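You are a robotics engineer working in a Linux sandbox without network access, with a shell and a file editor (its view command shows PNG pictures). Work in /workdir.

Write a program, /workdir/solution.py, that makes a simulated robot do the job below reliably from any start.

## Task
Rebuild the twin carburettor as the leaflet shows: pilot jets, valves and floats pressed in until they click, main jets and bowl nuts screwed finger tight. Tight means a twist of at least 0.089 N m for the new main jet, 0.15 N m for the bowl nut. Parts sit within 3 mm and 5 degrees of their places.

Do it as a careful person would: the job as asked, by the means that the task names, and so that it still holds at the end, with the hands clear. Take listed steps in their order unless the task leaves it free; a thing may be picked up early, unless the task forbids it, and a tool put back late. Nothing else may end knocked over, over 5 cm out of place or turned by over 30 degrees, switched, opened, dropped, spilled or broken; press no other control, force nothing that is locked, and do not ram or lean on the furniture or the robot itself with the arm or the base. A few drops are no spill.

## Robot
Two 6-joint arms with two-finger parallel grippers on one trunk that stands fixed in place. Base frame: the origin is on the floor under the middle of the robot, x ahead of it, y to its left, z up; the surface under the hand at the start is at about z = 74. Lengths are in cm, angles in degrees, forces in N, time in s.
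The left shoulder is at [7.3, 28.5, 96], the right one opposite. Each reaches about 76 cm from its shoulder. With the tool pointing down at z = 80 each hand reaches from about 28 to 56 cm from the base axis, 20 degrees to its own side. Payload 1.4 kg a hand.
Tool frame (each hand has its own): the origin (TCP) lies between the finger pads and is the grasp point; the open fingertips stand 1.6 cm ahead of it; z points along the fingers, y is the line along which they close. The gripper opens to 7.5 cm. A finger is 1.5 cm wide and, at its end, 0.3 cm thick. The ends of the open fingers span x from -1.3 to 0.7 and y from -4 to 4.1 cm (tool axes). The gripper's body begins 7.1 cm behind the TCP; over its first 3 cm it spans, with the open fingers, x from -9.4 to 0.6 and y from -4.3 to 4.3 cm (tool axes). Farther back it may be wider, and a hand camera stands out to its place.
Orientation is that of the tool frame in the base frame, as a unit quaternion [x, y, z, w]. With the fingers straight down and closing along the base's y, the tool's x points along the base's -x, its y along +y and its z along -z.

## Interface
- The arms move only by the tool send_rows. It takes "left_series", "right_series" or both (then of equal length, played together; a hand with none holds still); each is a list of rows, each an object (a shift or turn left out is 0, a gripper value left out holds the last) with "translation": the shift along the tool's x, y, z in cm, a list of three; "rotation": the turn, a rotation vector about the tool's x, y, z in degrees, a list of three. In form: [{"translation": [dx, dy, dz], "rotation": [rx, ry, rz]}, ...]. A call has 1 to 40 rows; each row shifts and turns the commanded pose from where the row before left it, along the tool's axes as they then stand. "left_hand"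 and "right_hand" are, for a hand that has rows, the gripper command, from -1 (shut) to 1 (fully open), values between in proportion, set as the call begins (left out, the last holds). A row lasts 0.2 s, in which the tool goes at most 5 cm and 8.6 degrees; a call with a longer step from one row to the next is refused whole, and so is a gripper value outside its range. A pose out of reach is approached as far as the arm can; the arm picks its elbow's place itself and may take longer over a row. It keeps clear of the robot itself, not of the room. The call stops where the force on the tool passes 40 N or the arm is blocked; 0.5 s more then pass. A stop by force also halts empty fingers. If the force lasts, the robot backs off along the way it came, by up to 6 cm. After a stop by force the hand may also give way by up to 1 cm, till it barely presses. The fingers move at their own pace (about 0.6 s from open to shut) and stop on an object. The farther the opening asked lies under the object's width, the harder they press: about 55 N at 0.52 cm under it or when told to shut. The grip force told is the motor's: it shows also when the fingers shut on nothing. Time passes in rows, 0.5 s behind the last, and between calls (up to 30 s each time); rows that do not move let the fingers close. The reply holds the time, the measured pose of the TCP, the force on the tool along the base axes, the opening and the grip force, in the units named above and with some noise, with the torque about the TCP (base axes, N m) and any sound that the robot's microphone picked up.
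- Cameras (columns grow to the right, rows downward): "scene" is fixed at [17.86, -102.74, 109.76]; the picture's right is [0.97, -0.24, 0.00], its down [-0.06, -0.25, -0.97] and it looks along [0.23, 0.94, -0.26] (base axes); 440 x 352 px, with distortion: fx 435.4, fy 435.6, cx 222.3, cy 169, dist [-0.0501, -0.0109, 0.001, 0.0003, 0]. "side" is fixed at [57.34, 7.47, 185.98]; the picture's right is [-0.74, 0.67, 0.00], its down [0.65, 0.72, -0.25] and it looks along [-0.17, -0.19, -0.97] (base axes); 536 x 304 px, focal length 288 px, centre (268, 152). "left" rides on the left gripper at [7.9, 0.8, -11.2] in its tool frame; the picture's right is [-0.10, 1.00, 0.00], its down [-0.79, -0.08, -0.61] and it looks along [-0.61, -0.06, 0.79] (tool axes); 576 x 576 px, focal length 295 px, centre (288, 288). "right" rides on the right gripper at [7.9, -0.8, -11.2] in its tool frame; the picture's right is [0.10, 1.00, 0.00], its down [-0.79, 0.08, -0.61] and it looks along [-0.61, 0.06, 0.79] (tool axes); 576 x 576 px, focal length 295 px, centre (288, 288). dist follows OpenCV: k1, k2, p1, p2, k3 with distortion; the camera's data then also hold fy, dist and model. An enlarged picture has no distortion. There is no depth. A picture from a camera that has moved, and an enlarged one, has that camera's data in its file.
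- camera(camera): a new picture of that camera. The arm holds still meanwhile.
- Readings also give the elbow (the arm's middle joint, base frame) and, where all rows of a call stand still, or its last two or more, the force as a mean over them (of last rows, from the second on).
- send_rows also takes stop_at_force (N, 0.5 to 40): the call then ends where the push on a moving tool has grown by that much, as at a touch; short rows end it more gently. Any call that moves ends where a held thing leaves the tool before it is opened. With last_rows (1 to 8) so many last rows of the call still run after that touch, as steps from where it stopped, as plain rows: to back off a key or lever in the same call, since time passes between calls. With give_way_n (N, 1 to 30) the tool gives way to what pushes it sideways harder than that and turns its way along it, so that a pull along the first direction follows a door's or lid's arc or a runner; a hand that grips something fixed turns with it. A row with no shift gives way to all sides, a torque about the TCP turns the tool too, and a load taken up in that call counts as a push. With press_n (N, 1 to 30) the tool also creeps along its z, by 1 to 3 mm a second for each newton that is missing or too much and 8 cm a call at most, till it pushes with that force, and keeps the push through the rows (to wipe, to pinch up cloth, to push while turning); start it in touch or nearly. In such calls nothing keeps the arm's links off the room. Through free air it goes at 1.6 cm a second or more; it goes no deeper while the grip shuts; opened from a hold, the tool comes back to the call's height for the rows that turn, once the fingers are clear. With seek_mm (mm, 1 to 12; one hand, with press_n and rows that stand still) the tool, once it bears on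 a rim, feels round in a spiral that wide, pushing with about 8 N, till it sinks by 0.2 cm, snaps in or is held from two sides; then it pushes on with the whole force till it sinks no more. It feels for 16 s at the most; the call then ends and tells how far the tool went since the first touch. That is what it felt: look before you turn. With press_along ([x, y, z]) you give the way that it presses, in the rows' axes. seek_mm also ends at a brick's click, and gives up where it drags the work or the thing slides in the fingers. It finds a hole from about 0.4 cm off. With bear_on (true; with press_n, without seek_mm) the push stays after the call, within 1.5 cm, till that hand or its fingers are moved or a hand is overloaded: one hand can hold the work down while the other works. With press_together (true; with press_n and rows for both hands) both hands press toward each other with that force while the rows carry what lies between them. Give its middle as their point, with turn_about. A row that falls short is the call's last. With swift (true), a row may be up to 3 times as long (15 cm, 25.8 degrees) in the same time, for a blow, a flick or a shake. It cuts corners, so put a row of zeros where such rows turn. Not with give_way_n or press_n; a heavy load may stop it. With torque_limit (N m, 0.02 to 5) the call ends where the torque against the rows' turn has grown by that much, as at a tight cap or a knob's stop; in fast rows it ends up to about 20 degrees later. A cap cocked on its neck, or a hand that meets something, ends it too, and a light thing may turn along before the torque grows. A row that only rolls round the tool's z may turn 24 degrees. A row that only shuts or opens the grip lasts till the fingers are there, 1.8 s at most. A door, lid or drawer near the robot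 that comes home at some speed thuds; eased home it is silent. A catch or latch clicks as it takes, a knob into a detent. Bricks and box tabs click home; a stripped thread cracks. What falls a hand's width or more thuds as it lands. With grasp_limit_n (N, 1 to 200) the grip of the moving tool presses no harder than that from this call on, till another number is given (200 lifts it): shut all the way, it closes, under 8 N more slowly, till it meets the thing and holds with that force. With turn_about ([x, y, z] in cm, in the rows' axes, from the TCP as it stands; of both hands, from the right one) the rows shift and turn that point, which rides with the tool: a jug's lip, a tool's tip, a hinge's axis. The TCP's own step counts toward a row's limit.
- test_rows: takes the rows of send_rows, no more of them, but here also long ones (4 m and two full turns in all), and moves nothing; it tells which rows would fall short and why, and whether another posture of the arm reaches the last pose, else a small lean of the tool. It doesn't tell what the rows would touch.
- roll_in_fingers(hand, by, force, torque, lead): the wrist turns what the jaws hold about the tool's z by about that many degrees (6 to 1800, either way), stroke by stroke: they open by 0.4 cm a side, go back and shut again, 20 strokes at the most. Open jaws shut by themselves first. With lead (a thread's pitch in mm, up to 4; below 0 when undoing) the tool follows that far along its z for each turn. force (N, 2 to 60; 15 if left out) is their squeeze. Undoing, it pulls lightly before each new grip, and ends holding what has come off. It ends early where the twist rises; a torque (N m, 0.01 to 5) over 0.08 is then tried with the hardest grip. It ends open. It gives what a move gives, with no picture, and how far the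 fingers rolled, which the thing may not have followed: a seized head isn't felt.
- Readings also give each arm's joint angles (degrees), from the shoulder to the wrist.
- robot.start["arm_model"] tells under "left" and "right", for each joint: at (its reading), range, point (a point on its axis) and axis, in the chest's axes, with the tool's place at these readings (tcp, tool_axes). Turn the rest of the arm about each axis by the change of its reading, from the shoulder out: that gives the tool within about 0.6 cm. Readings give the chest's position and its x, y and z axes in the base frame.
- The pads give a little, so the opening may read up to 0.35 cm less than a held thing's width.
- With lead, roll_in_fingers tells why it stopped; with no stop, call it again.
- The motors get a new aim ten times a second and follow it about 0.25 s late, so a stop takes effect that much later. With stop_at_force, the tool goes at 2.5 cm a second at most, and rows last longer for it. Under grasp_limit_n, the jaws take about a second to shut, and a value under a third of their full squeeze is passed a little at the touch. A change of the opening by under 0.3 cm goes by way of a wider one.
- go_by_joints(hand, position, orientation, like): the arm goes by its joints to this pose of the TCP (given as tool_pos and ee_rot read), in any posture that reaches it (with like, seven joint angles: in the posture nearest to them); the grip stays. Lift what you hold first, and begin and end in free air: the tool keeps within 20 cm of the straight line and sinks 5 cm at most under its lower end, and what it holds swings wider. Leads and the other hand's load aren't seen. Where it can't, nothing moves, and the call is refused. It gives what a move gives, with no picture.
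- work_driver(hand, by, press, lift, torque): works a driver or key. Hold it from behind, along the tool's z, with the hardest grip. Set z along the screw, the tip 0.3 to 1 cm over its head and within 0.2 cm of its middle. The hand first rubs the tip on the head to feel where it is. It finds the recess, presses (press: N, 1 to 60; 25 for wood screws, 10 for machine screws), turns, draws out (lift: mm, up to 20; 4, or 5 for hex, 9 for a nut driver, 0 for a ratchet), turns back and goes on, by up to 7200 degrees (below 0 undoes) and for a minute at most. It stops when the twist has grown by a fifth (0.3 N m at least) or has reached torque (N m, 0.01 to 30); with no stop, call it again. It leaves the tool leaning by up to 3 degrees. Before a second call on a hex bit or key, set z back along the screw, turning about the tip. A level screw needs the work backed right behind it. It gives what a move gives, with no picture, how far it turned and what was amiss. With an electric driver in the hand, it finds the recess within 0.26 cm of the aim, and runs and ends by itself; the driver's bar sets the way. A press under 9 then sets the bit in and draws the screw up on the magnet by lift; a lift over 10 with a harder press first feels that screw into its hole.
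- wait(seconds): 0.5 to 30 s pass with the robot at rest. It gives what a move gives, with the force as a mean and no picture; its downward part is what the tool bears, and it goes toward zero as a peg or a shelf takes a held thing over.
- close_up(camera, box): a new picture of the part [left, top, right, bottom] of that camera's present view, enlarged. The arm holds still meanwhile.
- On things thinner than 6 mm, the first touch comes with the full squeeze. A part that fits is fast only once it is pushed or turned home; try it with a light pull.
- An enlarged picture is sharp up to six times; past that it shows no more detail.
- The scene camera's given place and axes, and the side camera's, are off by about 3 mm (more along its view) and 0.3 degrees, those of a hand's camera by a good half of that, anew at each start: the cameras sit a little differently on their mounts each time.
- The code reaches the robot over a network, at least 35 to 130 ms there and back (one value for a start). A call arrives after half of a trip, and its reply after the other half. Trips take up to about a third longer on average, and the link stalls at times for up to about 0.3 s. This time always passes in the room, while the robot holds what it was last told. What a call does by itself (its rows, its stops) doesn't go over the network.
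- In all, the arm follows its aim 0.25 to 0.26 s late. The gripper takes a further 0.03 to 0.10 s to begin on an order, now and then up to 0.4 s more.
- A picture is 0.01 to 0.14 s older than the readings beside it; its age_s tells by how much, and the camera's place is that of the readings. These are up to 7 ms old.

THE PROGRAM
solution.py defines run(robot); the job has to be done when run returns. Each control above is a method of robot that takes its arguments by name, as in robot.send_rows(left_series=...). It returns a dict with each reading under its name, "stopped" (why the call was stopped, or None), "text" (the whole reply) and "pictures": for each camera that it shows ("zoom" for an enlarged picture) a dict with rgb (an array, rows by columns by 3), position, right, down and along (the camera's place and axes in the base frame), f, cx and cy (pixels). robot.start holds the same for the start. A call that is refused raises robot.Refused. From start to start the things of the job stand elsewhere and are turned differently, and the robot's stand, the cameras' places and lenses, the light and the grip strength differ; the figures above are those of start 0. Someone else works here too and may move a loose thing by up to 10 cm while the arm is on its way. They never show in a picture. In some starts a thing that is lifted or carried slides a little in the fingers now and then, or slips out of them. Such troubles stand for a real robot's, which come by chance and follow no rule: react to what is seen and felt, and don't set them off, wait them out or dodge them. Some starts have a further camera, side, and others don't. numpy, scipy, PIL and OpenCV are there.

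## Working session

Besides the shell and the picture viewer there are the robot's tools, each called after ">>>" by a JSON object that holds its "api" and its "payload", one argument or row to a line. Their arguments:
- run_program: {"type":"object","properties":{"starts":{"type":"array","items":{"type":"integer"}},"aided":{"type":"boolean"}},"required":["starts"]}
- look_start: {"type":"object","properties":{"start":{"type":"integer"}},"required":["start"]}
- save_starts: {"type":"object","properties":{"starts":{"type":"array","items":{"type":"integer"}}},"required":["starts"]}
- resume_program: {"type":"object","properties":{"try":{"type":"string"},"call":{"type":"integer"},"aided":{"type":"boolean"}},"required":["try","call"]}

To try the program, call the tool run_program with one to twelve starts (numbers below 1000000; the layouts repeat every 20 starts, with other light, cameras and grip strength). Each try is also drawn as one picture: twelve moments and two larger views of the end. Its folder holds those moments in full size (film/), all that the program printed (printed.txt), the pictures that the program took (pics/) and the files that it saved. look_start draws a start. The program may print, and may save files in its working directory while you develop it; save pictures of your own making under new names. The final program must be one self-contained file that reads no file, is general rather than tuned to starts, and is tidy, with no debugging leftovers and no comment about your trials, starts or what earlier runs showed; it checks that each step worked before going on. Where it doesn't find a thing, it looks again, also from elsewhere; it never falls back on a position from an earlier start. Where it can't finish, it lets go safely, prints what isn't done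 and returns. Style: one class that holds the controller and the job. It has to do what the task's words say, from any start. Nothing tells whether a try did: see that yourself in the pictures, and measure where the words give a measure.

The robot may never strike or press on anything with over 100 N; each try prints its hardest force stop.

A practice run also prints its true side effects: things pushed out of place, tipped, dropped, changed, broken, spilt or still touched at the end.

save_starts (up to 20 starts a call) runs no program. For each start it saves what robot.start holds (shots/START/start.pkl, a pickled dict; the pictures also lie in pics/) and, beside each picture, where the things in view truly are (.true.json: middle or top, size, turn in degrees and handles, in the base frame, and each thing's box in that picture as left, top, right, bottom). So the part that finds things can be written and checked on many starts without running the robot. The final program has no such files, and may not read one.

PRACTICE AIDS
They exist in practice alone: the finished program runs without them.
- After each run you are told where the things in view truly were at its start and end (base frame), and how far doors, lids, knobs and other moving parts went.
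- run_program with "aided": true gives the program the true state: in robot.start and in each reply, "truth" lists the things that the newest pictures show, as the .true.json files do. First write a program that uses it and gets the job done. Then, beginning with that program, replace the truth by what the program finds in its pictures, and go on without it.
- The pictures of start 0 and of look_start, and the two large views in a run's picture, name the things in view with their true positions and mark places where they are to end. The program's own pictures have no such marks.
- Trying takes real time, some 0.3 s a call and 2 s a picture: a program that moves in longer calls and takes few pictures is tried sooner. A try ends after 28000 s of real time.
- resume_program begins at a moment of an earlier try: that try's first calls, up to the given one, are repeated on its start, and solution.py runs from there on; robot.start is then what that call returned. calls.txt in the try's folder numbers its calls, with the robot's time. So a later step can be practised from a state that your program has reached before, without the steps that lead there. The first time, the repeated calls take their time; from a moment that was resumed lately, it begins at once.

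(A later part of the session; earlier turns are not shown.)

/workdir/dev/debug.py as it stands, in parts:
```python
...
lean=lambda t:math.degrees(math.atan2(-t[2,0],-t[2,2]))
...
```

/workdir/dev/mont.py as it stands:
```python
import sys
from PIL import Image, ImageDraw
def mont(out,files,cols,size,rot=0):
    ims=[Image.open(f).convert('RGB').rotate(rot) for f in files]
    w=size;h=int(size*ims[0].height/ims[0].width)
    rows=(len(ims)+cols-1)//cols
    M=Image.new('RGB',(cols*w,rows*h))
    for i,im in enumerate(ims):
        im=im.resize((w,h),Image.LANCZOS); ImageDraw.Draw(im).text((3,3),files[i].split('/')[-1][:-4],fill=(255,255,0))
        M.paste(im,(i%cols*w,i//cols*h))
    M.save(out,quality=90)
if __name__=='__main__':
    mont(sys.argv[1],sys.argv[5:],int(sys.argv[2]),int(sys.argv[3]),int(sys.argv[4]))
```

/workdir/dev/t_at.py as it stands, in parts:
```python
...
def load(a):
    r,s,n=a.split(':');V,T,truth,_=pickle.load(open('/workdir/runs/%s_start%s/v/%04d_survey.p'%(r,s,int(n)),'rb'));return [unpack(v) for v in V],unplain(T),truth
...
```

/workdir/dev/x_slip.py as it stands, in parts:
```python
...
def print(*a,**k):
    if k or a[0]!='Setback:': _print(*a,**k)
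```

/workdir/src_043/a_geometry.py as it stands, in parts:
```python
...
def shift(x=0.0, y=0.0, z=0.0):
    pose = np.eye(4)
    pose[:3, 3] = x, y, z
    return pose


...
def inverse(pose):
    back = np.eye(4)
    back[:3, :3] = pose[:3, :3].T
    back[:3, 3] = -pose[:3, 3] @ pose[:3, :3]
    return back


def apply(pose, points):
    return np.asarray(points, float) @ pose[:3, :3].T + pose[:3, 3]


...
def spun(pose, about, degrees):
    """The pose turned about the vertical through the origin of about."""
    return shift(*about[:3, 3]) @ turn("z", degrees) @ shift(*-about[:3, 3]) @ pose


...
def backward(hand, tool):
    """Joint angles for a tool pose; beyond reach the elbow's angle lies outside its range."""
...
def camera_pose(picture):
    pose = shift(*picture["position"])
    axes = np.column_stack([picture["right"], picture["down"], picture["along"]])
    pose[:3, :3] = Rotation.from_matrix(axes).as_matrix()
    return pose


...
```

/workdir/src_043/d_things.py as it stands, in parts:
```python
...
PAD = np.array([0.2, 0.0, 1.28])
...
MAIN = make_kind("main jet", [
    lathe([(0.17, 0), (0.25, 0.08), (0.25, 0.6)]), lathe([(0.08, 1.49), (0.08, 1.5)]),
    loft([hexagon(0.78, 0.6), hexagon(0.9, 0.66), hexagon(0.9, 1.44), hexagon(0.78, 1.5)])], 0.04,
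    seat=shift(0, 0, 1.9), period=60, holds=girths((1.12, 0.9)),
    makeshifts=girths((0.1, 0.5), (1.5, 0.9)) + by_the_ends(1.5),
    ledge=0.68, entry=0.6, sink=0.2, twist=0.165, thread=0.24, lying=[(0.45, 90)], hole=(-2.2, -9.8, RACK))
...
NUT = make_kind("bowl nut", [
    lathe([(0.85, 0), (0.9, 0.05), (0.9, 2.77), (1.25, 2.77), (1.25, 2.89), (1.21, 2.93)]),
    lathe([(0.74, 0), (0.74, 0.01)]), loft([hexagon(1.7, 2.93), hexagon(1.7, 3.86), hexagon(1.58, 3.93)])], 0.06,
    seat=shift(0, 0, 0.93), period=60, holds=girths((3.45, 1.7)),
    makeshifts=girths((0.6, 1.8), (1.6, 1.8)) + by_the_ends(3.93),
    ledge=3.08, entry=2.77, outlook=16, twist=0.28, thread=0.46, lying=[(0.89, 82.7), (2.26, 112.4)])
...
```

View /workdir/runs/043_start217/film.png

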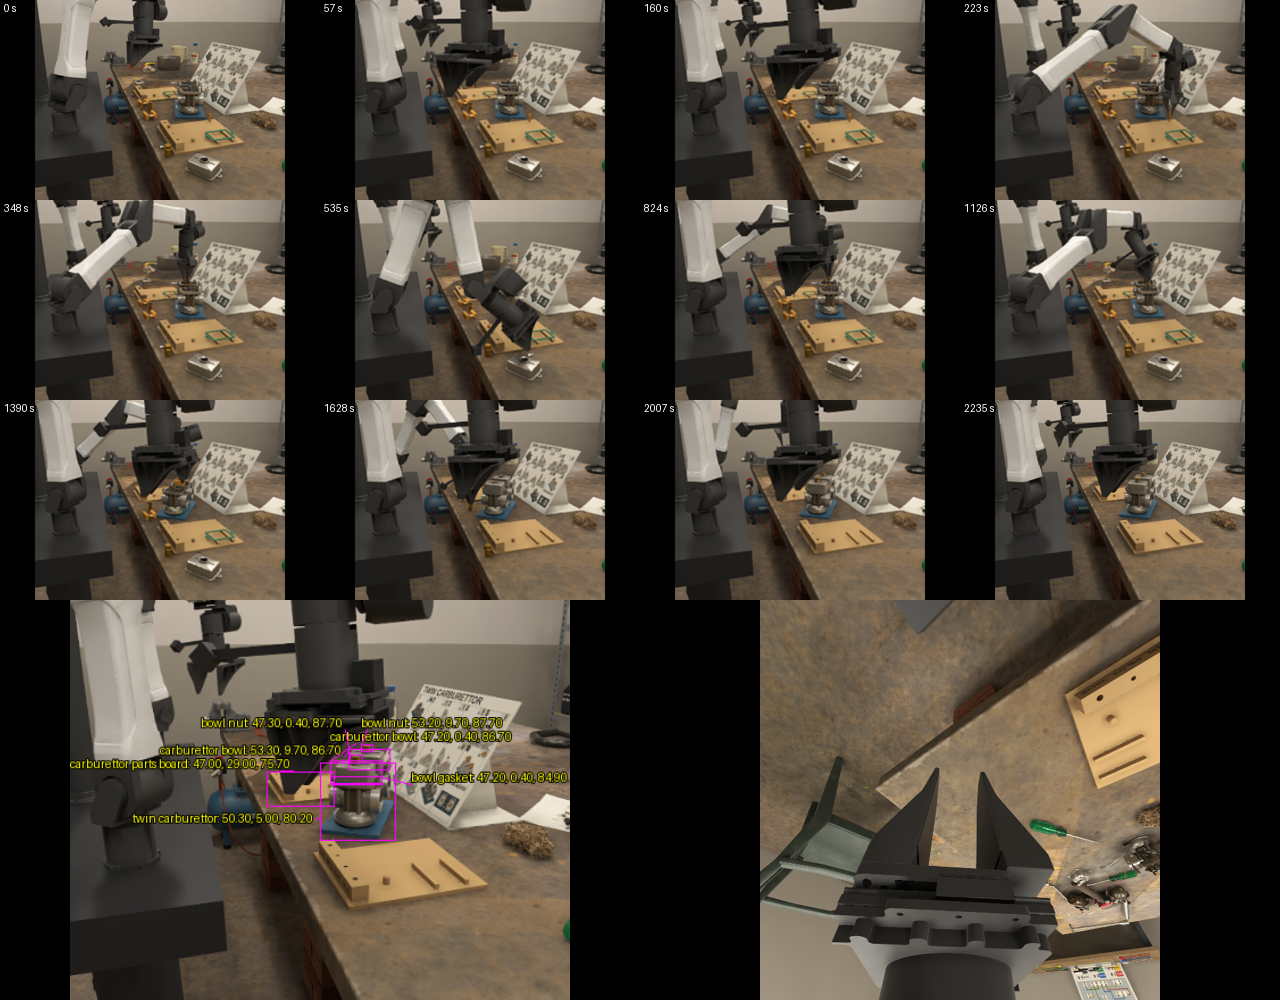

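```bash
cd /workdir; sed -n 728,792p runs/043_start217/calls.txt | awk '{printf "%s:%.1f%s ", $1,$2-p,($4=="close_up"?"P":""); p=$2}'; echo; grep -n "twist=" src/*.py | cut -c1-200; for f in runs/04[012]_start*/log.txt; do echo -n "$f "; awk '/=====/{printf "\n  [%s %s %s] ",$4,$5,$6} /tighten/{printf "%s:%s/%s ",$4,$5,$6} / stroke /{printf "|%s>%d| ",$4,$5}' $f | grep -E "main jet" | sed -E 's/^(  \[[^]]*\] ).*(.{230})$/\1..\2/' | cut -c1-260; done | tail -42; grep -n "def spin_range" -A22 src/g_planning.py;  grep -n "def best_strokes" -A26 src/g_planning.py; cat runs/043_start217/pics/{744,788}_zoom.json; cat /tmp/m1.txt | awk '{print $1,$2,$(NF-3),$(NF-2),$NF}' | tr '\n' ';'
```

```text
728:1173.3 729:1.2 730:1.2 731:1.2 732:1.2 733:1.3 734:1.2 735:0.8 736:1.1 737:1.6 738:2.8 739:0.1P 740:1.8 741:0.1P 742:2.9 743:1.6 744:5.0 745:1.4 746:1.3 747:2.8 748:0.1P 749:0.1P 750:2.1 751:0.0P 752:0.1P 753:3.7 754:0.1P 755:0.1P 756:8.7 757:0.8 758:0.1P 759:0.1P 760:4.4 761:0.1P 762:0.1P 763:4.7 764:0.1P 765:0.1P 766:4.6 767:0.1P 768:0.1P 769:5.1 770:0.1P 771:0.1P 772:7.0 773:2.4 774:0.1P 775:0.2P 776:2.0 777:0.1P 778:0.1P 779:3.7 780:0.1P 781:0.1P 782:8.6 783:0.8 784:0.1P 785:0.2P 786:5.2 787:0.1P 788:0.1P 789:2.8 790:0.1P 791:0.2P 792:4.4 
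src/d_things.py:177:    ledge=0.68, entry=0.6, sink=0.2, twist=0.165, thread=0.24, lying=[(0.45, 90)], hole=(-2.2, -9.8, RACK))
src/d_things.py:202:    ledge=3.08, entry=2.77, outlook=16, twist=0.28, thread=0.46, lying=[(0.89, 82.7), (2.26, 112.4)])
runs/040_start69/log.txt runs/041_start120/log.txt runs/041_start121/log.txt runs/041_start122/log.txt   [main jet 0] |95>94| |185>184| |180>179| |180>179| |180>179| |180>179| 11.6:0.09/0.79 14.6:0.07/0.79 17.6:0.12/0.79 20.6:0.09/0.79 23.6:0.18/0.79 26.6:0.19/0.79 29.6:0.17/0.79 |185>27| 
  [main jet 1] |20>19| |165>164| |120>119| |120>119| |125>125| |175>174| |125>124| |115>114| 36.76:0.1/0.79 39.76:0.08/0.79 42.76:0.09/0.79 45.76:0.16/0.79 48.76:0.15/0.79 51.76:0.16/0.79 54.76:0.18/0.79 57.76:0.17/0.79 |120>56| 
runs/041_start123/log.txt runs/041_start125/log.txt runs/041_start127/log.txt runs/041_start129/log.txt runs/041_start131/log.txt runs/041_start133/log.txt runs/041_start138/log.txt   [main jet 0] 
  [main jet 0] 
  [main jet 0] |175>174| |180>179| |180>179| |180>179| |185>184| 111.2:0.08/0.78 114.2:0.13/0.78 117.2:0.13/0.78 120.2:0.11/0.78 123.2:0.15/0.78 126.2:0.12/0.78 129.2:0.19/0.78 132.2:0.2/0.78 |180>130| 
  [main jet 1] 
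  [main jet 1] |185>184| |180>179| |180>179| |180>179| |180>180| 97.13:0.14/0.78 100.13:0.1/0.78 103.13:0.12/0.78 106.13:0.1/0.78 109.13:0.14/0.78 112.13:0.14/0.78 115.13:0.19/0.78 118.13:0.2/0.78 |180>116| 
runs/042_start200/log.txt   [main jet 0] |90>89| |125>124| |120>119| |120>119| |125>124| |180>179| |180>179| 68.12:0.12/0.78 71.12:0.09/0.78 74.12:0.13/0.78 77.12:0.09/0.78 80.12:0.12/0.78 83.12:0.07/0.78 86.12:0.16/0.78 89.12:0.22/0.78 92.12:0.19/0.78 |120>90| 
  [main jet 1] |75>74| |180>180| |180>179| |180>179| |180>179| |185>184| 22.37:0.09/0.78 25.37:0.09/0.78 28.37:0.12/0.78 31.37:0.09/0.78 34.37:0.13/0.78 37.37:0.13/0.78 40.37:0.17/0.78 43.37:0.16/0.78 46.37:0.18/0.78 |180>44| 
runs/042_start201/log.txt   [main jet 0] |145>144| |175>175| |125>124| |180>179| |180>179| |180>179| 23.47:0.08/0.78 26.47:0.13/0.78 29.47:0.1/0.78 32.47:0.11/0.78 35.47:0.14/0.78 38.47:0.21/0.78 41.47:0.18/0.79 |180>39| 
  [main jet 1] |45>44| |185>185| |180>179| |180>179| |180>179| |180>179| 54.67:0.07/0.78 57.67:0.12/0.78 60.67:0.11/0.78 63.67:0.14/0.78 66.67:0.15/0.78 69.67:0.16/0.78 72.67:0.17/0.78 75.67:0.18/0.78 |180>73| 
runs/042_start202/log.txt   [main jet 0] |195>194| |195>194| |190>189| |185>184| |180>179| 66.48:0.08/0.77 69.48:0.13/0.77 72.48:0.11/0.77 75.48:0.14/0.77 78.48:0.14/0.77 81.48:0.12/0.77 84.48:0.2/0.77 87.48:0.14/0.77 90.48:0.18/0.8 |180>88| 
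  [main jet 1] |40>39| |150>149| |170>169| |130>129| |175>174| |125>124| |175>174| 41.13:0.08/0.77 44.13:0.12/0.77 47.13:0.12/0.77 50.13:0.12/0.77 53.13:0.17/0.77 56.13:0.19/0.77 59.13:0.23/0.77 |135>57| 
runs/042_start203/log.txt   [main jet 0] ..119| |120>119| |120>119| |120>120| |120>119| 49.63:0.07/0.77 52.63:0.09/0.77 55.63:0.14/0.77 58.63:0.16/0.77 61.63:0.09/0.77 64.63:0.13/0.77 67.63:0.15/0.77 70.63:0.15/0.77 73.63:0.16/0.77 76.63:0.16/0.79 79.63:0.26/0.79 |120>77| 
  [main jet 1] |5>4| |140>139| |120>120| |125>124| |120>120| |120>119| |120>120| |120>119| |120>119| 13.89:0.08/0.77 16.89:0.08/0.77 19.89:0.11/0.77 22.89:0.14/0.77 25.89:0.16/0.77 28.89:0.16/0.77 31.89:0.18/0.77 |125>30| 
runs/042_start204/log.txt   [main jet 0] |90>89| |185>184| |180>179| |180>179| |185>184| |175>174| 13.21:0.07/0.78 16.21:0.13/0.78 19.21:0.09/0.78 22.21:0.11/0.78 25.21:0.1/0.78 28.21:0.18/0.78 31.21:0.15/0.78 34.21:0.2/0.78 |185>32| 
  [main jet 1] ..0>119| |175>174| |180>179| |180>179| |185>184| 164.97:0.06/0.78 167.97:0.09/0.78 170.97:0.09/0.78 173.97:0.14/0.78 176.97:0.12/0.78 179.97:0.12/0.78 182.97:0.18/0.78 |180>181| 4.72:0.15/0.78 7.72:0.19/0.78 10.72:0.21/0.78 |180>8| 
runs/042_start205/log.txt   [main jet 0] |145>144| |115>114| |120>120| |120>119| |120>120| |120>119| |120>119| |120>119| 30.08:0.07/0.78 33.08:0.11/0.78 36.08:0.1/0.78 39.08:0.13/0.78 42.08:0.16/0.78 45.08:0.16/0.78 48.08:0.17/0.8 51.08:0.19/0.8 |125>49| 
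  [main jet 1] |135>134| |180>179| |180>179| |180>179| |180>179| 150.41:0.11/0.78 153.41:0.09/0.78 156.41:0.15/0.78 159.41:0.12/0.78 162.41:0.13/0.78 165.41:0.16/0.8 168.41:0.15/0.8 171.41:0.21/0.8 |180>169| 
runs/042_start206/log.txt   [main jet 0] .. |120>119| |60>59| |60>59| |60>59| |60>59| |65>64| |120>119| 41.22:0.07/0.77 44.22:0.09/0.77 47.22:0.09/0.77 50.22:0.12/0.77 53.22:0.07/0.77 56.22:0.12/0.77 59.22:0.15/0.79 62.22:0.12/0.79 65.22:0.25/0.79 68.22:0.18/0.79 |120>66| 
  [main jet 1] ..15| |125>124| |120>120| |120>120| |120>119| |120>119| |125>124| 70.19:0.1/0.77 73.19:0.1/0.77 76.19:0.08/0.77 79.19:0.08/0.77 82.19:0.13/0.77 85.19:0.1/0.79 88.19:0.12/0.79 91.19:0.18/0.79 94.19:0.16/0.79 97.19:0.17/0.79 |115>95| 
runs/042_start207/log.txt   [main jet 0] |5>5| |180>179| |180>179| |180>180| |180>179| |180>179| 99.9:0.08/0.78 102.9:0.11/0.78 105.9:0.16/0.78 108.9:0.13/0.78 111.9:0.1/0.78 114.9:0.17/0.78 117.9:0.16/0.78 120.9:0.16/0.78 123.9:0.21/0.78 |180>121| 
  [main jet 1] |185>184| |180>179| |180>179| |180>179| |180>179| 99.74:0.1/0.78 102.74:0.08/0.78 105.74:0.14/0.78 108.74:0.16/0.78 111.74:0.15/0.78 114.74:0.18/0.78 117.74:0.15/0.78 120.74:0.24/0.78 |180>118| 
runs/042_start208/log.txt   [main jet 0] |165>164| |180>179| |180>179| |185>184| |180>179| 121.51:0.12/0.78 124.51:0.12/0.78 127.51:0.16/0.78 130.51:0.14/0.78 133.51:0.18/0.78 136.51:0.14/0.78 139.51:0.16/0.78 142.51:0.15/0.78 145.51:0.22/0.78 |180>143| 
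  [main jet 1] ..179| |180>179| 160.98:0.11/0.78 163.98:0.14/0.78 166.98:0.13/0.78 169.98:0.09/0.78 172.98:0.1/0.78 175.98:0.17/0.78 178.98:0.15/0.78 181.98:0.16/0.8 |180>179| 4.15:0.12/0.78 7.15:0.17/0.78 10.15:0.14/0.78 13.15:0.23/0.78 |185>10| 
runs/042_start209/log.txt   [main jet 0] ..9| |125>124| |115>115| |120>120| |120>120| |120>120| |120>119| |120>120| 112.88:0.1/0.78 115.88:0.12/0.78 118.88:0.14/0.78 121.88:0.1/0.78 |120>120| 4.7:0.12/0.78 7.7:0.15/0.78 10.7:0.15/0.78 13.7:0.17/0.78 16.7:0.2/0.78 |120>14| 
  [main jet 1] |70>69| |195>194| |195>195| |180>179| |180>179| 179.55:0.08/0.78 182.55:0.07/0.78 |180>181| 4.63:0.11/0.78 7.63:0.26/0.78 10.63:0.14/0.78 13.63:0.14/0.78 16.63:0.12/0.78 19.63:0.18/0.78 22.63:0.17/0.78 25.63:0.2/0.79 |180>23| 
340:def spin_range(arm, tool, about, way, scene, opening):
341-    """How far (degrees) the tool can be spun that way round."""
342-    least = min(0.0, room(scene, arm, tool, opening) - 0.1)
343-    for degrees in range(5, 200, 5):
344-        pose = spun(tool, about, way * degrees)
345-        if strain(arm, pose, 0.5) > 2.2 or degrees % 15 == 0 and room(scene, arm, pose, opening) < least:
346-            return degrees - 5
347-    return degrees
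348-
349-
350-def best_strokes(arms, things, kind, pose):
351-    """The hand and the pose from which it can give a screwed part its longest strokes."""
352-    scene, best = surroundings(things, pose[:3, 3], 25), Record(worth=-math.inf, hand=None)
353-    for arm, pitch in itertools.product(arms, range(0, 55, 5)):
354-        outward = heading(pose[:3, 3] - ARM_BASE[arm.hand]) - heading(pose[:3, 0])
355-        tool = pose @ hold_pose(kind, kind.holds[0], outward, pitch)
356-        if strain(arm, tool, 2) < 2.2 and room(scene, arm, tool, kind.holds[0].width + 1.4) > -0.05:
357-            back, forth = (spin_range(arm, tool, pose, way, scene, kind.holds[0].width + 1.4) for way in (1, -1))
358-            worth = min(back + forth, (back + forth) // 60 * 60 + 15, 195) - 1.5 * pitch
359-            if back + forth >= 60 and worth > best.worth:
360-                best = Record(worth=worth, hand=arm.hand, tool=spun(tool, pose, back - (back + outward) % 60),
361-                              span=back + forth, pitch=pitch)
362-    return best
350:def best_strokes(arms, things, kind, pose):
351-    """The hand and the pose from which it can give a screwed part its longest strokes."""
352-    scene, best = surroundings(things, pose[:3, 3], 25), Record(worth=-math.inf, hand=None)
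353-    for arm, pitch in itertools.product(arms, range(0, 55, 5)):
354-        outward = heading(pose[:3, 3] - ARM_BASE[arm.hand]) - heading(pose[:3, 0])
355-        tool = pose @ hold_pose(kind, kind.holds[0], outward, pitch)
356-        if strain(arm, tool, 2) < 2.2 and room(scene, arm, tool, kind.holds[0].width + 1.4) > -0.05:
357-            back, forth = (spin_range(arm, tool, pose, way, scene, kind.holds[0].width + 1.4) for way in (1, -1))
358-            worth = min(back + forth, (back + forth) // 60 * 60 + 15, 195) - 1.5 * pitch
359-            if back + forth >= 60 and worth > best.worth:
360-                best = Record(worth=worth, hand=arm.hand, tool=spun(tool, pose, back - (back + outward) % 60),
361-                              span=back + forth, pitch=pitch)
362-    return best
{"position": [51.43, -13.67, 94.83], "right": [-0.9887, -0.0222, -0.1482], "down": [-0.1488, 0.2598, 0.9541], "along": [0.0173, 0.9654, -0.2601], "f": 1767.8, "cx": 282.0, "cy": 582.0, "age_s": 0.047}{"position": [46.38, -11.33, 98.16], "right": [-0.9041, 0.3983, -0.1552], "down": [-0.0668, 0.2267, 0.9717], "along": [0.4222, 0.8888, -0.1784], "f": 1767.8, "cx": 198.0, "cy": 1056.0, "age_s": 0.031}218 l [0. 0.] 1.9;218 r [0. 0.] 1.9;
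```

```bash
cd /workdir; sed -n 660,742p runs/043_start217/calls.txt | awk '{printf "%s:%.1f%s ", $1,$2-p,($4=="close_up"?"P":""); p=$2}'; echo; echo; sed -n 795,845p runs/043_start217/calls.txt | awk '{printf "%s:%.1f%s ", $1,$2-p,($4=="close_up"?"P":""); p=$2}'; echo;echo; sed -n 1020,1428p runs/043_start217/calls.txt | awk '{printf "%.1f%s ", $2-p,($4=="close_up"?"P"$1:""); p=$2}'; echo; for f in runs/042_start20[0369]/log.txt; do awk '/=====/{printf "\n  [%s %s %s] ",$4,$5,$6} /tighten/{printf "%d:%s/%s ",$4,$5,$6} / stroke /{printf "|%s>%d| ",$4,$5}' $f | grep -E "bowl nut" | sed -E 's/^(  \[[^]]*\] ).*(.{200})$/\1..\2/'; done; rm -f pics/m.jpg; python dev/mont.py pics/m.jpg 12 160 180 runs/043_start217/pics/{722,741,744,788,790,851}_zoom.png $(ls runs/043_start217/pics | grep zoom.png | sort -n | sed -n 232,330p | sed 's#^#runs/043_start217/pics/#')
```

```text
660:1080.2P 661:1.1 662:1.1 663:1.0 664:0.8 665:1.9 666:0.8 667:7.0 668:0.8 669:1.1 670:1.4 671:5.4 672:0.1P 673:1.4 674:0.8 675:0.1P 676:1.4 677:0.8 678:0.9 679:0.8 680:1.4 681:0.8 682:5.9 683:1.2 684:1.3 685:1.2 686:1.2 687:1.2 688:1.2 689:0.9 690:1.0 691:1.6 692:5.3 693:0.1P 694:1.7 695:0.8 696:0.1P 697:1.2 698:1.0 699:0.8 700:1.0 701:0.8 702:0.9 703:1.4 704:1.3 705:1.0 706:1.2 707:1.2 708:1.2 709:1.3 710:1.2 711:1.2 712:1.2 713:1.3 714:1.2 715:1.2 716:1.2 717:1.2 718:1.3 719:1.2 720:1.2 721:1.3 722:1.2 723:1.2 724:1.2 725:1.2 726:1.2 727:1.2 728:1.3 729:1.2 730:1.2 731:1.2 732:1.2 733:1.3 734:1.2 735:0.8 736:1.1 737:1.6 738:2.8 739:0.1P 740:1.8 741:0.1P 742:2.9 

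795:1283.7 796:0.1P 797:0.2P 798:7.0 799:27.8 800:0.2P 801:1.3 802:0.8 803:0.1P 804:0.9 805:1.0 806:1.0 807:0.8 808:1.6 809:0.8 810:1.1 811:1.2 812:1.2 813:1.2 814:0.8 815:1.1 816:1.3 817:1.7 818:0.1P 819:0.9 820:0.8 821:0.2P 822:0.9 823:0.8 824:0.8 825:1.1 826:0.8 827:0.8 828:1.0 829:2.1 830:0.8 831:1.0 832:1.2 833:1.2 834:1.2 835:0.9 836:1.0 837:1.4 838:0.1P 839:0.1P 840:9.1 841:4.6 842:0.1P 843:1.3 844:1.2 845:0.1P 

1625.2P1020 1.0 0.8 1.0 1.0 1.4 4.1 0.2P1027 0.3P1028 0.9 0.2P1030 0.9 0.8 0.8 0.8 0.8 0.8 1.0 1.9 2.2 2.8 1.6 0.9 3.2 0.8 1.1 1.2 2.8 0.1P1048 1.2 0.1P1050 0.9 1.0 1.0 0.8 3.8 0.8 1.0 1.5 4.4 0.1P1060 1.4 0.1P1062 1.0 0.8 0.8 1.2 0.9 5.6 0.8 1.0 1.6 4.5 0.1P1073 1.4 0.1P1075 1.2 0.8 0.8 0.8 1.0 1.0 0.8 5.4 1.2 1.0 1.6 4.4 0.1P1088 2.2 1.0 1.1 0.1P1092 1.0 1.1 1.2 0.8 5.5 0.8 1.0 1.4 4.5 0.1P1102 1.7 0.1P1104 1.0 0.8 0.8 1.2 0.9 5.4 0.8 1.0 1.2 4.5 0.1P1115 1.4 0.1P1117 1.2 1.0 1.0 0.9 5.4 0.9 1.0 1.2 4.5 0.1P1127 1.3 0.1P1129 1.4 0.9 1.0 0.8 1.2 0.9 5.4 1.0 1.0 1.3 4.5 0.1P1141 1.5 0.8 0.1P1144 0.9 0.8 1.3 0.8 5.6 0.9 1.1 1.6 4.7 0.1P1154 1.3 0.2P1156 1.0 0.8 1.0 0.8 5.4 1.2 1.3 1.2 1.2 0.8 1.1 1.3 0.2P1169 0.1P1170 5.0 3.2 0.1P1173 1.4 1.0 0.8 0.1P1177 0.9 0.9 0.8 1.0 1.2 1.5 4.7 0.1P1185 0.3P1186 0.9 0.8 0.2P1189 0.9 0.8 0.8 1.2 1.0 3.0 2.4 1.6 0.9 5.0 0.8 1.0 1.2 6.0 0.2P1204 1.7 1.2 0.2P1207 1.1 0.9 1.2 1.1 8.0 0.9 1.7 1.3 6.0 0.1P1217 2.1 0.1P1219 1.0 0.8 0.8 0.8 1.5 0.8 8.0 0.8 1.1 1.2 6.2 0.1P1231 1.6 1.0 0.9 0.7 0.9 1.2 0.1P1238 0.9 0.9 0.8 0.8 0.8 0.8 0.8 0.8 1.2 0.9 0.8 1.7 1.4 2.2 0.1P1253 2.4 1.2 0.9 2.4 1.6 2.8 0.1P1260 3.0 1.6 5.8 1.4 1.2 2.0 0.3P1267 0.1P1268 2.0 0.1P1270 0.1P1271 5.7 0.1P1273 0.1P1274 8.6 1.4 0.1P1277 0.3P1278 4.4 0.1P1280 0.1P1281 3.6 0.1P1283 0.1P1284 4.0 0.1P1286 0.1P1287 4.4 0.1P1289 0.1P1290 4.3 3.6 0.1P1293 0.1P1294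 2.3 0.1P1296 0.1P1297 3.8 0.1P1299 0.2P1300 8.4 0.1P1302 0.1P1303 5.0 0.1P1305 0.2P1306 2.8 0.1P1308 0.1P1309 4.4 0.2P1311 0.1P1312 5.8 0.1P1314 0.1P1315 7.4 13.4 0.1P1318 1.2 0.1P1320 1.0 0.9 1.4 0.8 4.4 0.9 1.0 1.6 4.6 0.1P1330 1.4 0.1P1332 1.0 0.8 0.8 0.8 1.2 0.9 5.2 0.8 1.3 1.4 4.5 0.1P1344 1.4 0.8 0.1P1347 1.0 0.9 1.0 1.2 1.0 5.6 0.8 1.0 1.5 4.5 0.1P1358 1.4 0.8 0.9 0.8 1.1 1.0 0.9 0.1P1366 1.0 0.8 0.8 1.0 0.8 1.2 0.9 5.2 0.8 1.0 1.2 4.7 0.1P1379 1.2 0.9 0.9 0.1P1383 1.0 0.8 0.8 1.2 0.8 5.5 0.8 1.0 1.6 4.5 0.1P1394 1.8 0.8 0.1P1397 1.0 0.8 0.9 0.8 1.2 0.9 3.0 1.2 1.2 1.2 1.2 0.8 1.0 1.3 2.9 0.1P1413 1.2 0.1P1415 1.0 1.0 0.8 1.0 1.3 1.2 1.2 0.9 1.0 1.2 0.1P1426 0.2P1427 5.4 
  [bowl nut 0] 
  [bowl nut 0] |25>24| |120>119| |120>120| |120>119| |120>119| |120>119| |125>124| |120>120| |120>119| |105>103| 9:0.2/1.57 12:0.31/1.57 15:0.35/1.57 |125>12| 
  [bowl nut 1] 
  [bowl nut 1] 
  [bowl nut 1] 
  [bowl nut 1] 
  [bowl nut 0] |0>0| |120>120| |120>119| |120>120| |120>120| |120>120| |120>119| |120>119| |120>119| |120>120| 20:0.14/1.58 23:0.17/1.58 26:0.16/1.58 29:0.33/1.58 32:0.39/1.58 |120>30| 
  [bowl nut 1] |85>84| |115>115| |120>119| |120>120| |120>119| |120>119| |125>124| |120>119| |120>119| 58:0.2/1.58 61:0.33/1.58 64:0.37/1.58 |120>61| 
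  [bowl nut 0] |40>39| |85>84| |120>119| |120>119| |125>124| |120>119| |120>119| |120>120| |120>119| |120>119| 13:0.1/1.58 16:0.13/1.58 19:0.21/1.58 22:0.28/1.58 25:0.33/1.61 28:0.42/1.61 |120>25| 
  [bowl nut 1] |70>70| |125>124| |120>120| |125>125| |120>119| |120>120| |120>119| |120>119| |120>119| 60:0.2/1.58 63:0.27/1.58 66:0.29/1.58 69:0.38/1.61 |120>66| 
  [bowl nut 0] |45>45| |115>115| |120>119| |120>119| |120>119| |125>124| |120>119| |120>119| |120>119| 96:0.15/1.58 99:0.31/1.58 102:0.33/1.59 105:0.42/1.59 |120>102| 
  [bowl nut 1] |95>94| |185>184| |180>180| |180>179| |180>179| |180>179| 99:0.2/1.58 102:0.29/1.58 105:0.3/1.58 108:0.4/1.58 |180>105| 
```

View /workdir/pics/m.jpg

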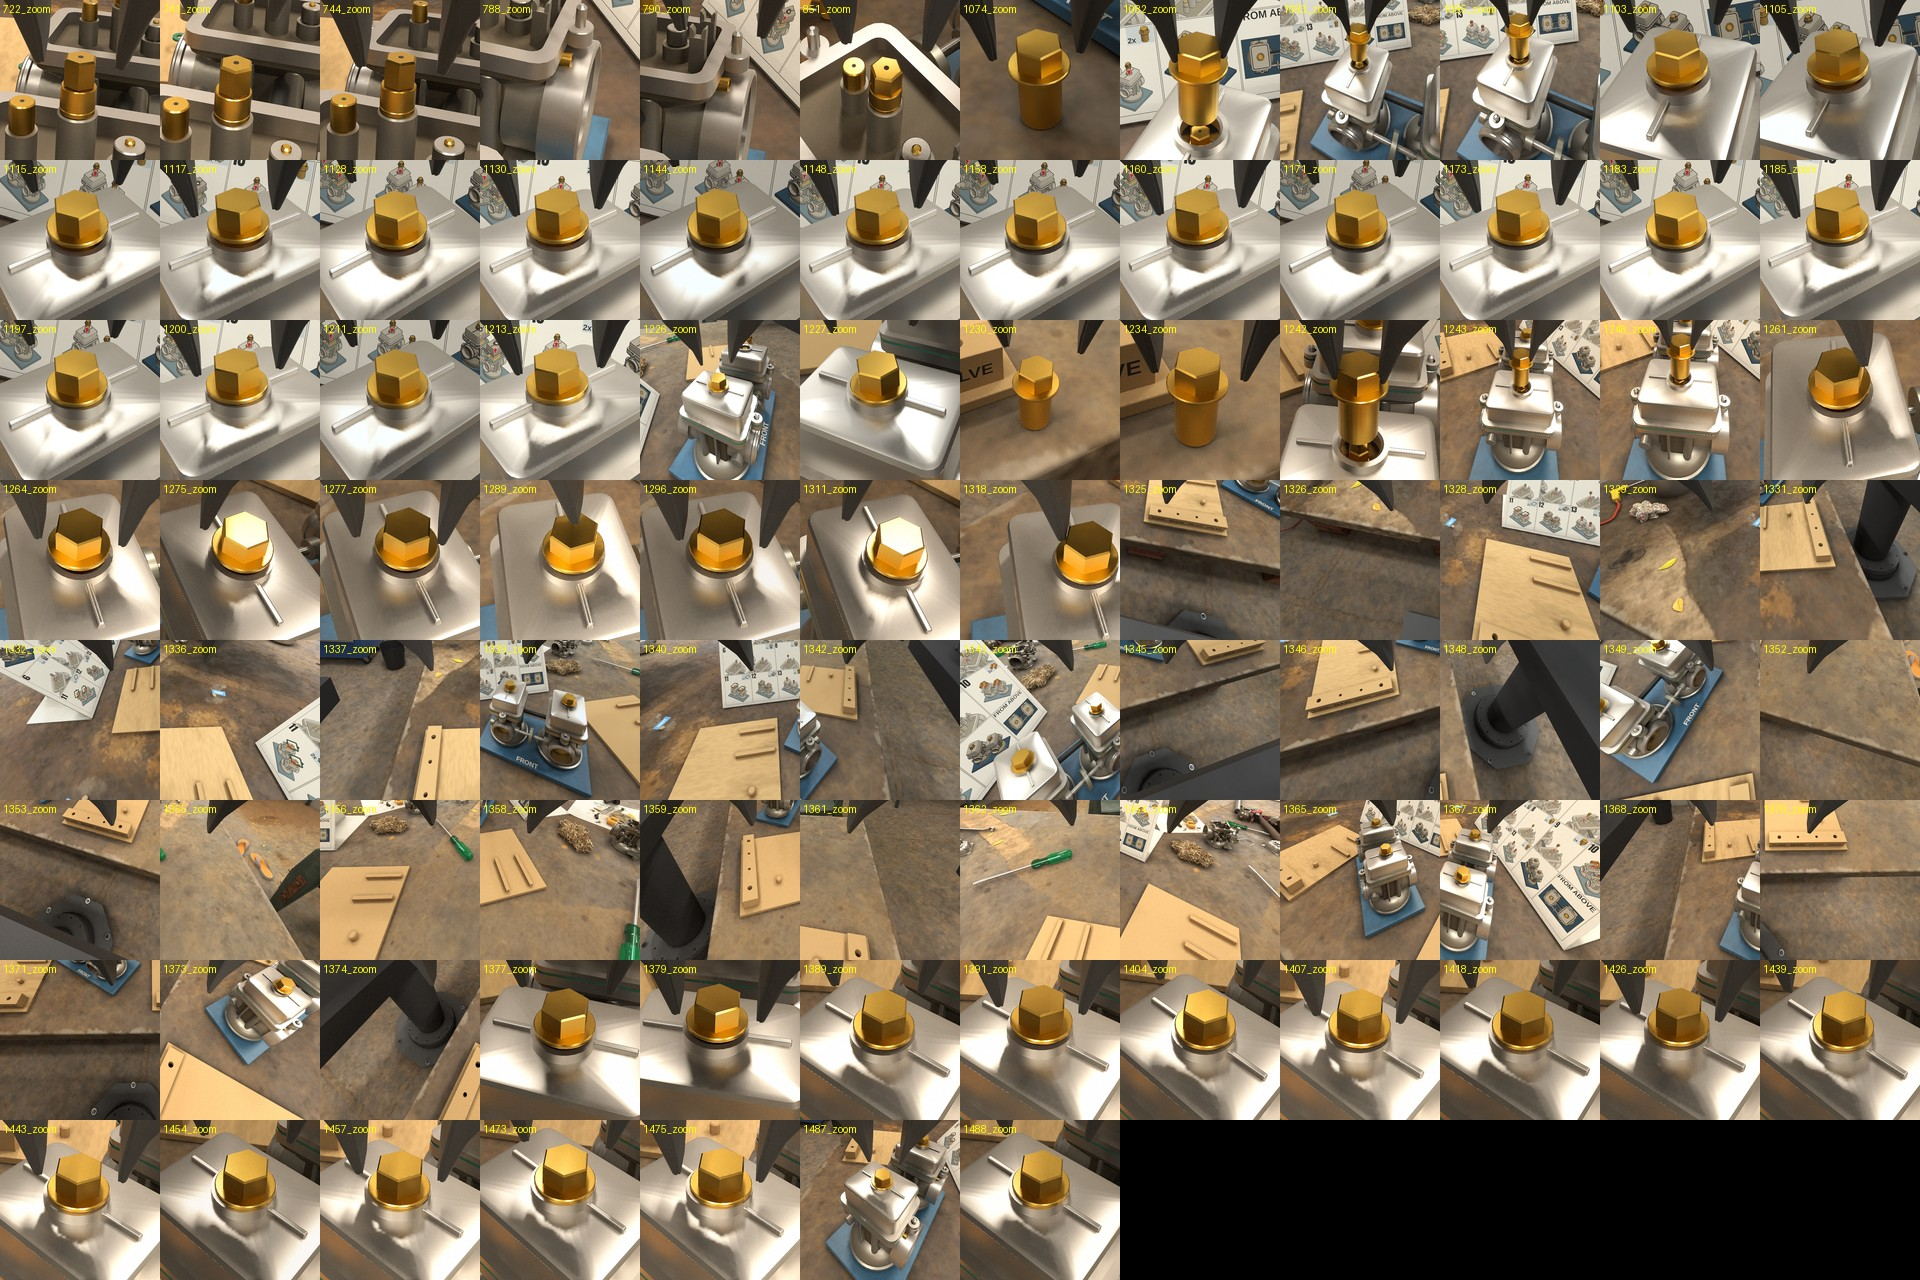

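```bash
cd /workdir; grep -n "def strain" -A22 src/*.py | cut -d- -f3-; grep -n "def eased" -A14 src/*.py | cut -d- -f3-; grep -n "def dragged" -A10 src/*.py | cut -d- -f3-; grep -n "JOINT_.* = " src/a_geometry.py; cat > /tmp/c.py <<'E'
exec(open('/workdir/dev/off.py').read())
import json
st=pickle.load(open('shots/217/start.pkl','rb'))
for n,h,k in((744,'right',MAIN),(722,'right',MAIN),(788,'right',MAIN),(542,'left',MAIN),(1261,'left',NUT),(1264,'left',NUT),(1275,'left',NUT),(1277,'left',NUT),(1289,'left',NUT),(1296,'left',NUT),(1318,'left',NUT),(1264,'right',NUT),(1391,'left',NUT)):
    T=shift(*st[h+'_tool_pos']);T[:3,:3]=Rotation.from_quat(st[h+'_ee_rot']).as_matrix();M=inverse(T)@camera_pose(st['pictures'][h])
    tool=camera_pose(json.load(open(f'runs/043_start217/pics/{n}_zoom.json')))@inverse(M);ax=shift(*apply(tool,PAD))
    print(n,h,apply(tool,PAD),'lean %.0f'%lean(tool),*[np.degrees(backward(h,spun(tool,ax,-d))).round().astype(int) for d in (0,30,60,90,120)])
E
python /tmp/c.py; grep -h " stroke " runs/042_start20[369]/log.txt | awk '{print $4,$5,$6,$7,$8}' | tr '\n' ';' | cut -c1-2500;  cat /tmp/m1.txt | awk '{print $1,$2,$(NF-3),$(NF-2),$NF}' | tr '\n' ';'
```

```text
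src/g_planning.py:41:def strain(arm, tool, lift):
    """How awkward it is for the arm to stand at this pose and lift (cm) over it; infinite out of reach."""
    if length(tool[:3, 3] - ARM_BASE[arm.hand]) > 72:
        return math.inf
    joints = read_joints(arm.hand, arm.trim, tool)
    margin = min(joint_margin(joints), (math.degrees(joints[2]) + 63) / 2.5)
    if margin > 2 and lift:
        above = read_joints(arm.hand, arm.trim, raised(tool, lift))
        margin = min(margin, joint_margin(np.r_[above[:2], joints[2], above[3:]]))
    if margin < (0.5 if arm.held else 2):
        return math.inf
    return 8 / min(margin, 16) + 2 * max(0.0, abs(joints[4]) - 0.7) + 2 * max(0.0, abs(joints[0]) - 1.0)


def tips_over(tool, level):
    return raised(tool, max(0.0, level - apply(tool, TIP)[:, 2].min()))


def hold_pose(kind, hold, yaw, pitch):
    """The tool in the part's axes."""
    tool = turn("z", yaw) @ shift(*hold.point) @ hold.turn @ pointing(0, pitch) @ shift(*-PAD)
    return tips_over(tool, kind.ledge) if hold.point[2] > kind.ledge and hold.turn[2, 2] == 1 else tool

src/g_planning.py:34:def eased(arm, tool):
    """The pose, leant outward about the hand's marks as far as it takes to keep the elbow off its full stretch."""
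    pivot = shift(*apply(tool, marks_of(arm).mean(0))) @ turn("z", heading(tool[:3, 3] - ARM_BASE[arm.hand]))
    poses = (pivot @ turn("y", -degrees) @ inverse(pivot) @ tool for degrees in np.arange(0, 8, 0.2))
    return next((pose for pose in poses if read_joints(arm.hand, arm.trim, pose)[2] > math.radians(-56)), tool)


def strain(arm, tool, lift):
    """How awkward it is for the arm to stand at this pose and lift (cm) over it; infinite out of reach."""
    if length(tool[:3, 3] - ARM_BASE[arm.hand]) > 72:
        return math.inf
    joints = read_joints(arm.hand, arm.trim, tool)
    margin = min(joint_margin(joints), (math.degrees(joints[2]) + 63) / 2.5)
    if margin > 2 and lift:
        above = read_joints(arm.hand, arm.trim, raised(tool, lift))
src/a_geometry.py:175:def dragged(lag, joints, move):
    """How far friction keeps the joints behind their command, once they have been urged on by move."""
    most = np.radians(JOINT_DRAG + abs(weight_torques(joints)) * [0, 0.03, 0, 0, 0, 0])
    return np.clip(lag + move, -most, most)


def stand_error(hand, trim):
    return nudged(shift(*ARM_BASE[hand]), trim[6:12]) @ shift(*-ARM_BASE[hand])


def true_tool(hand, trim, joints, swing):
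113:JOINT_RANGE = np.radians([[-148, 148], [-88, 118], [-72, 85], [-88, 88], [-88, 88], [-118, 118]])
114:JOINT_PLAY = np.array([-0.105, 0.02, 0, 0.15, 0.15, 0])
115:JOINT_STIFFNESS = np.array([80, 80, 80, 10, 10, 10])
116:JOINT_SAG = np.array([0, 0.04, 0.11, 0, 0.3, 0])
117:JOINT_DRAG = np.array([0.12, 0.06, 0.25, 0.16, 0.17, 0.16])
744 right [51.85  0.09 89.54] lean 38 [ 28  47 -30  49  29 -54] [ 31  38 -15  30  11 -23] [ 36  39 -16  30 -10   4] [ 40  48 -33  48 -28  34] [ 41  71 -76  89 -37  70]
722 right [51.76  0.3  89.69] lean 38 [ 28  45 -28  46  28 -51] [ 32  38 -14  29  10 -21] [ 37  39 -16  30 -12   7] [ 40  49 -35  50 -29  37] [ 41  71 -76  90 -38  74]
788 right [52.62  1.38 94.04] lean 42 [ 31  37 -21  34  17 -27] [ 36  36 -18  30  -7   0] [ 41  45 -36  47 -28  28] [ 43  67 -76  87 -41  64] [ 42  70 -76 111 -41 104]
542 left [55.77  8.78 88.29] lean 39 [-30  50 -33  53  34 -60] [-27  38 -11  28  18 -27] [-22  36  -6  22  -3   1] [-18  41 -17  34 -24  30] [-15  59 -51  68 -37  64]
1261 left [47.61  3.09 91.86] lean 8 [ -37   54  -53   96   14 -176] [ -35   43  -34   79   15 -143] [ -32   39  -26   68   12 -109] [-30  40 -27  63   5 -77] [-28  46 -37  67  -3 -46]
1264 left [45.43  1.6  90.48] lean 9 [ -38   51  -45   92    8 -175] [ -37   46  -35   82   11 -143] [ -35   43  -31   74   11 -111] [-33  44 -32  69   7 -79] [-32  47 -38  70   2 -49]
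1275 left [43.05 -0.65 91.81] lean 10 [ -42   52  -50   97    8 -174] [ -40   46  -40   87   11 -142] [ -39   43  -35   79   11 -110] [-37  43 -35  73   8 -78] [-37  46 -39  72   3 -48]
1277 left [45.54  1.4  90.55] lean 9 [ -38   52  -47   93    9 -169] [ -37   46  -37   82   12 -137] [ -35   44  -32   74   11 -105] [-33  44 -33  69   7 -73] [-33  48 -40  70   1 -43]
1289 left [47.39  2.91 91.85] lean 9 [ -37   54  -53   96   14 -174] [ -35   44  -35   80   15 -141] [ -33   39  -27   68   12 -107] [-30  40 -28  64   5 -75] [-28  46 -38  67  -3 -44]
1296 left [46.11  1.77 90.28] lean 9 [ -38   52  -47   92    9 -174] [ -36   46  -36   81   12 -142] [ -34   43  -31   73   11 -109] [-32  44 -32  68   7 -77] [-31  48 -39  69   1 -47]
1318 left [47.55  3.13 90.87] lean 9 [ -37   53  -49   94   14 -176] [ -35   43  -32   77   15 -143] [ -32   39  -24   66   12 -109] [-30  40 -25  61   5 -77] [-28  45 -34  64  -3 -46]
1264 right [45.35  1.54 90.52] lean 10 [ 41  53 -49  79   9 -84] [ 41  56 -54  78   5 -54] [ 41  65 -73  86  -1 -24] [ 41  68 -76  89  -7   5] [ 39  68 -76  93 -10  34]
1391 left [47.38  2.14 90.86] lean 22 [ -38   67  -76  109   21 -139] [ -37   50  -44   81   23 -106] [-36  41 -28  62  18 -72] [-33  38 -22  52   7 -41] [-31  40 -26  53  -5 -11]
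50 49.61 [-0.09 0.02] h;70 70.04 [-0.08 -0.02] h;120 120.03 [-0.11 -0.02] h;120 119.78 [-0.18 -0.08] h;120 119.68 [-0.03 -0.03] h;120 119.61 [-0.12 -0. ];120 119.77 [-0.05 -0.12] h;120 120.16 [-0.07 -0.11] h;120 119.64 [-0.18 -0.1 ];120 77.6 [-0.18 0.09] h;5 4.46 [-0.07 0.08] h;140 139.71 [0.05 0.03] h;120 120.3 [ 0.02 -0.02];125 124.68 [-0.09 0.02] h;120 120.17 [0.02 0.05] h;120 119.64 [-0.01 -0.02] h;120 120.04 [-0.05 0.05] h;120 119.9 [-0.01 0.05] h;120 119.29 [-0.02 0. ];125 30.05 [-0.08 -0.08] h;0 0.14 [-0.04 0.06] h;120 120.13 [-0.05 -0.07] h;120 119.8 [ 0.01 -0.11];120 120.29 [-0.05 -0.09] h;120 120.03 [-0.05 -0.05] h;120 120.14 [-0.01 -0.13] h;120 119.45 [-0.12 -0.06] h;120 119.68 [-0.08 -0.06] h;120 119.69 [-0.03 -0.09] h;120 120.07 [-0.04 -0.05] h;120 30.51 [ 0.1 -0.04];85 84.68 [-0.05 -0.02] h;115 115.04 [ 0.1 -0.05];120 119.67 [ 0.13 -0.05];120 120.15 [ 0.17 -0.05];120 119.49 [ 0.01 -0.05];120 119.9 [ 0.15 -0.12];125 124.96 [ 0.12 -0.07];120 119.6 [ 0.01 -0.06];120 119.65 [ 0.15 -0.07];120 61.63 [ 0.02 -0.15];55 54.88 [-0.1 -0.01] h;70 70.42 [-0.06 -0.13] h;115 114.76 [-0.16 -0.09] h;65 64.9 [-0.23 -0.06] h;120 119.57 [-0.2 -0.1] h;120 119.21 [-0.24 -0.1 ];60 59.73 [-0.06 -0.14] h;60 59.62 [-0.31 -0.07] h;60 59.73 [-0.35 -0. ];60 59.56 [-0.15 -0.09] h;65 64.87 [-0.23 -0.09] h;120 119.95 [ 0. -0.17];120 66.42 [-0.29 0.03] h;5 5.14 [-0.13 -0.05] h;80 80.16 [-0.26 -0.03] h;115 115.08 [ 0.04 -0.12];125 124.87 [-0.15 -0.07] h;120 120.11 [-0.2 -0.06] h;120 120.32 [-0.15 -0.05] h;120 119.36 [-0.11 -0.1 ];120 119.89 [-0.07 -0.09] h;125 124.67 [-0.31 -0.08] h;115 95.37 [-0.17 0.01] h;40 39.45 [0.01 0.02] h;85 84.84 [ 0.07 -0.12];120 119.46 [-0.02 -0.06] h;120 119.62 [-0.13 -0.01] h;125 124.92 [-0.1 -0.12] h;120 119.78 [ 0.03 -0.08];120 119.11 [-0.03 -0.05] h;120 120.48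 [ 0.05 -0.09];120 119.64 [-0.05 -0.08] h;120 119.27 [-0.15 -0.04] h;120 25.4 [ 0.05 -0.14];70 70.09 [0.08 0.03] h;125 124.63 [-0.01 -0.01] h;120 120.13 [0.03 0.04] h;125 125.08 [-0.04 0.02] h;120 119.7 [-0.12 0.04] h;120 120.08 [-0.07 0.02] h;120 119.78 [0. 0.01] h;120 119.66 [-0.14 0.03] h;120 119.9 [ 0.01 -0.01];120 66.16 [-0.02 -0.01] h;50 49.56 [-0. -0.01] h;125 124.98 [-0.02 -0.05] h;115 115.56 [ 0. -0.09];120 120.14 [-0.06 -0.06] h;120 120.36 [-0.12 -0.09] h;120 120.22 [-0.07 -0.11] h;120 119.86 [-0.1 -0.03] h;120 120.09 [-0.11 -0.07] h;120 120.74 [-0.08 -0.07] h;120 14.75 [-0.25 0.02] h;70 69.8 [-0.25 -0.05] h;195 194.68 [0.01 0.01] h;195 195.11 [-0.03 -0. ];180 179.88 [-0.01 0.02]
218 l [0. 0.] 1.9;218 r [0. 0.] 1.9;215 l [0. 0.] 2.0;215 r [0. 0.01] 1.8;210 l [0. 0.] 1.8;210 r [0. 0.] 1.6;211 l 0. ] 2.3;211 r [0. 0.] 2.0;212 l [0. 0.] 2.0;212 r 0. ] 2.6;
```

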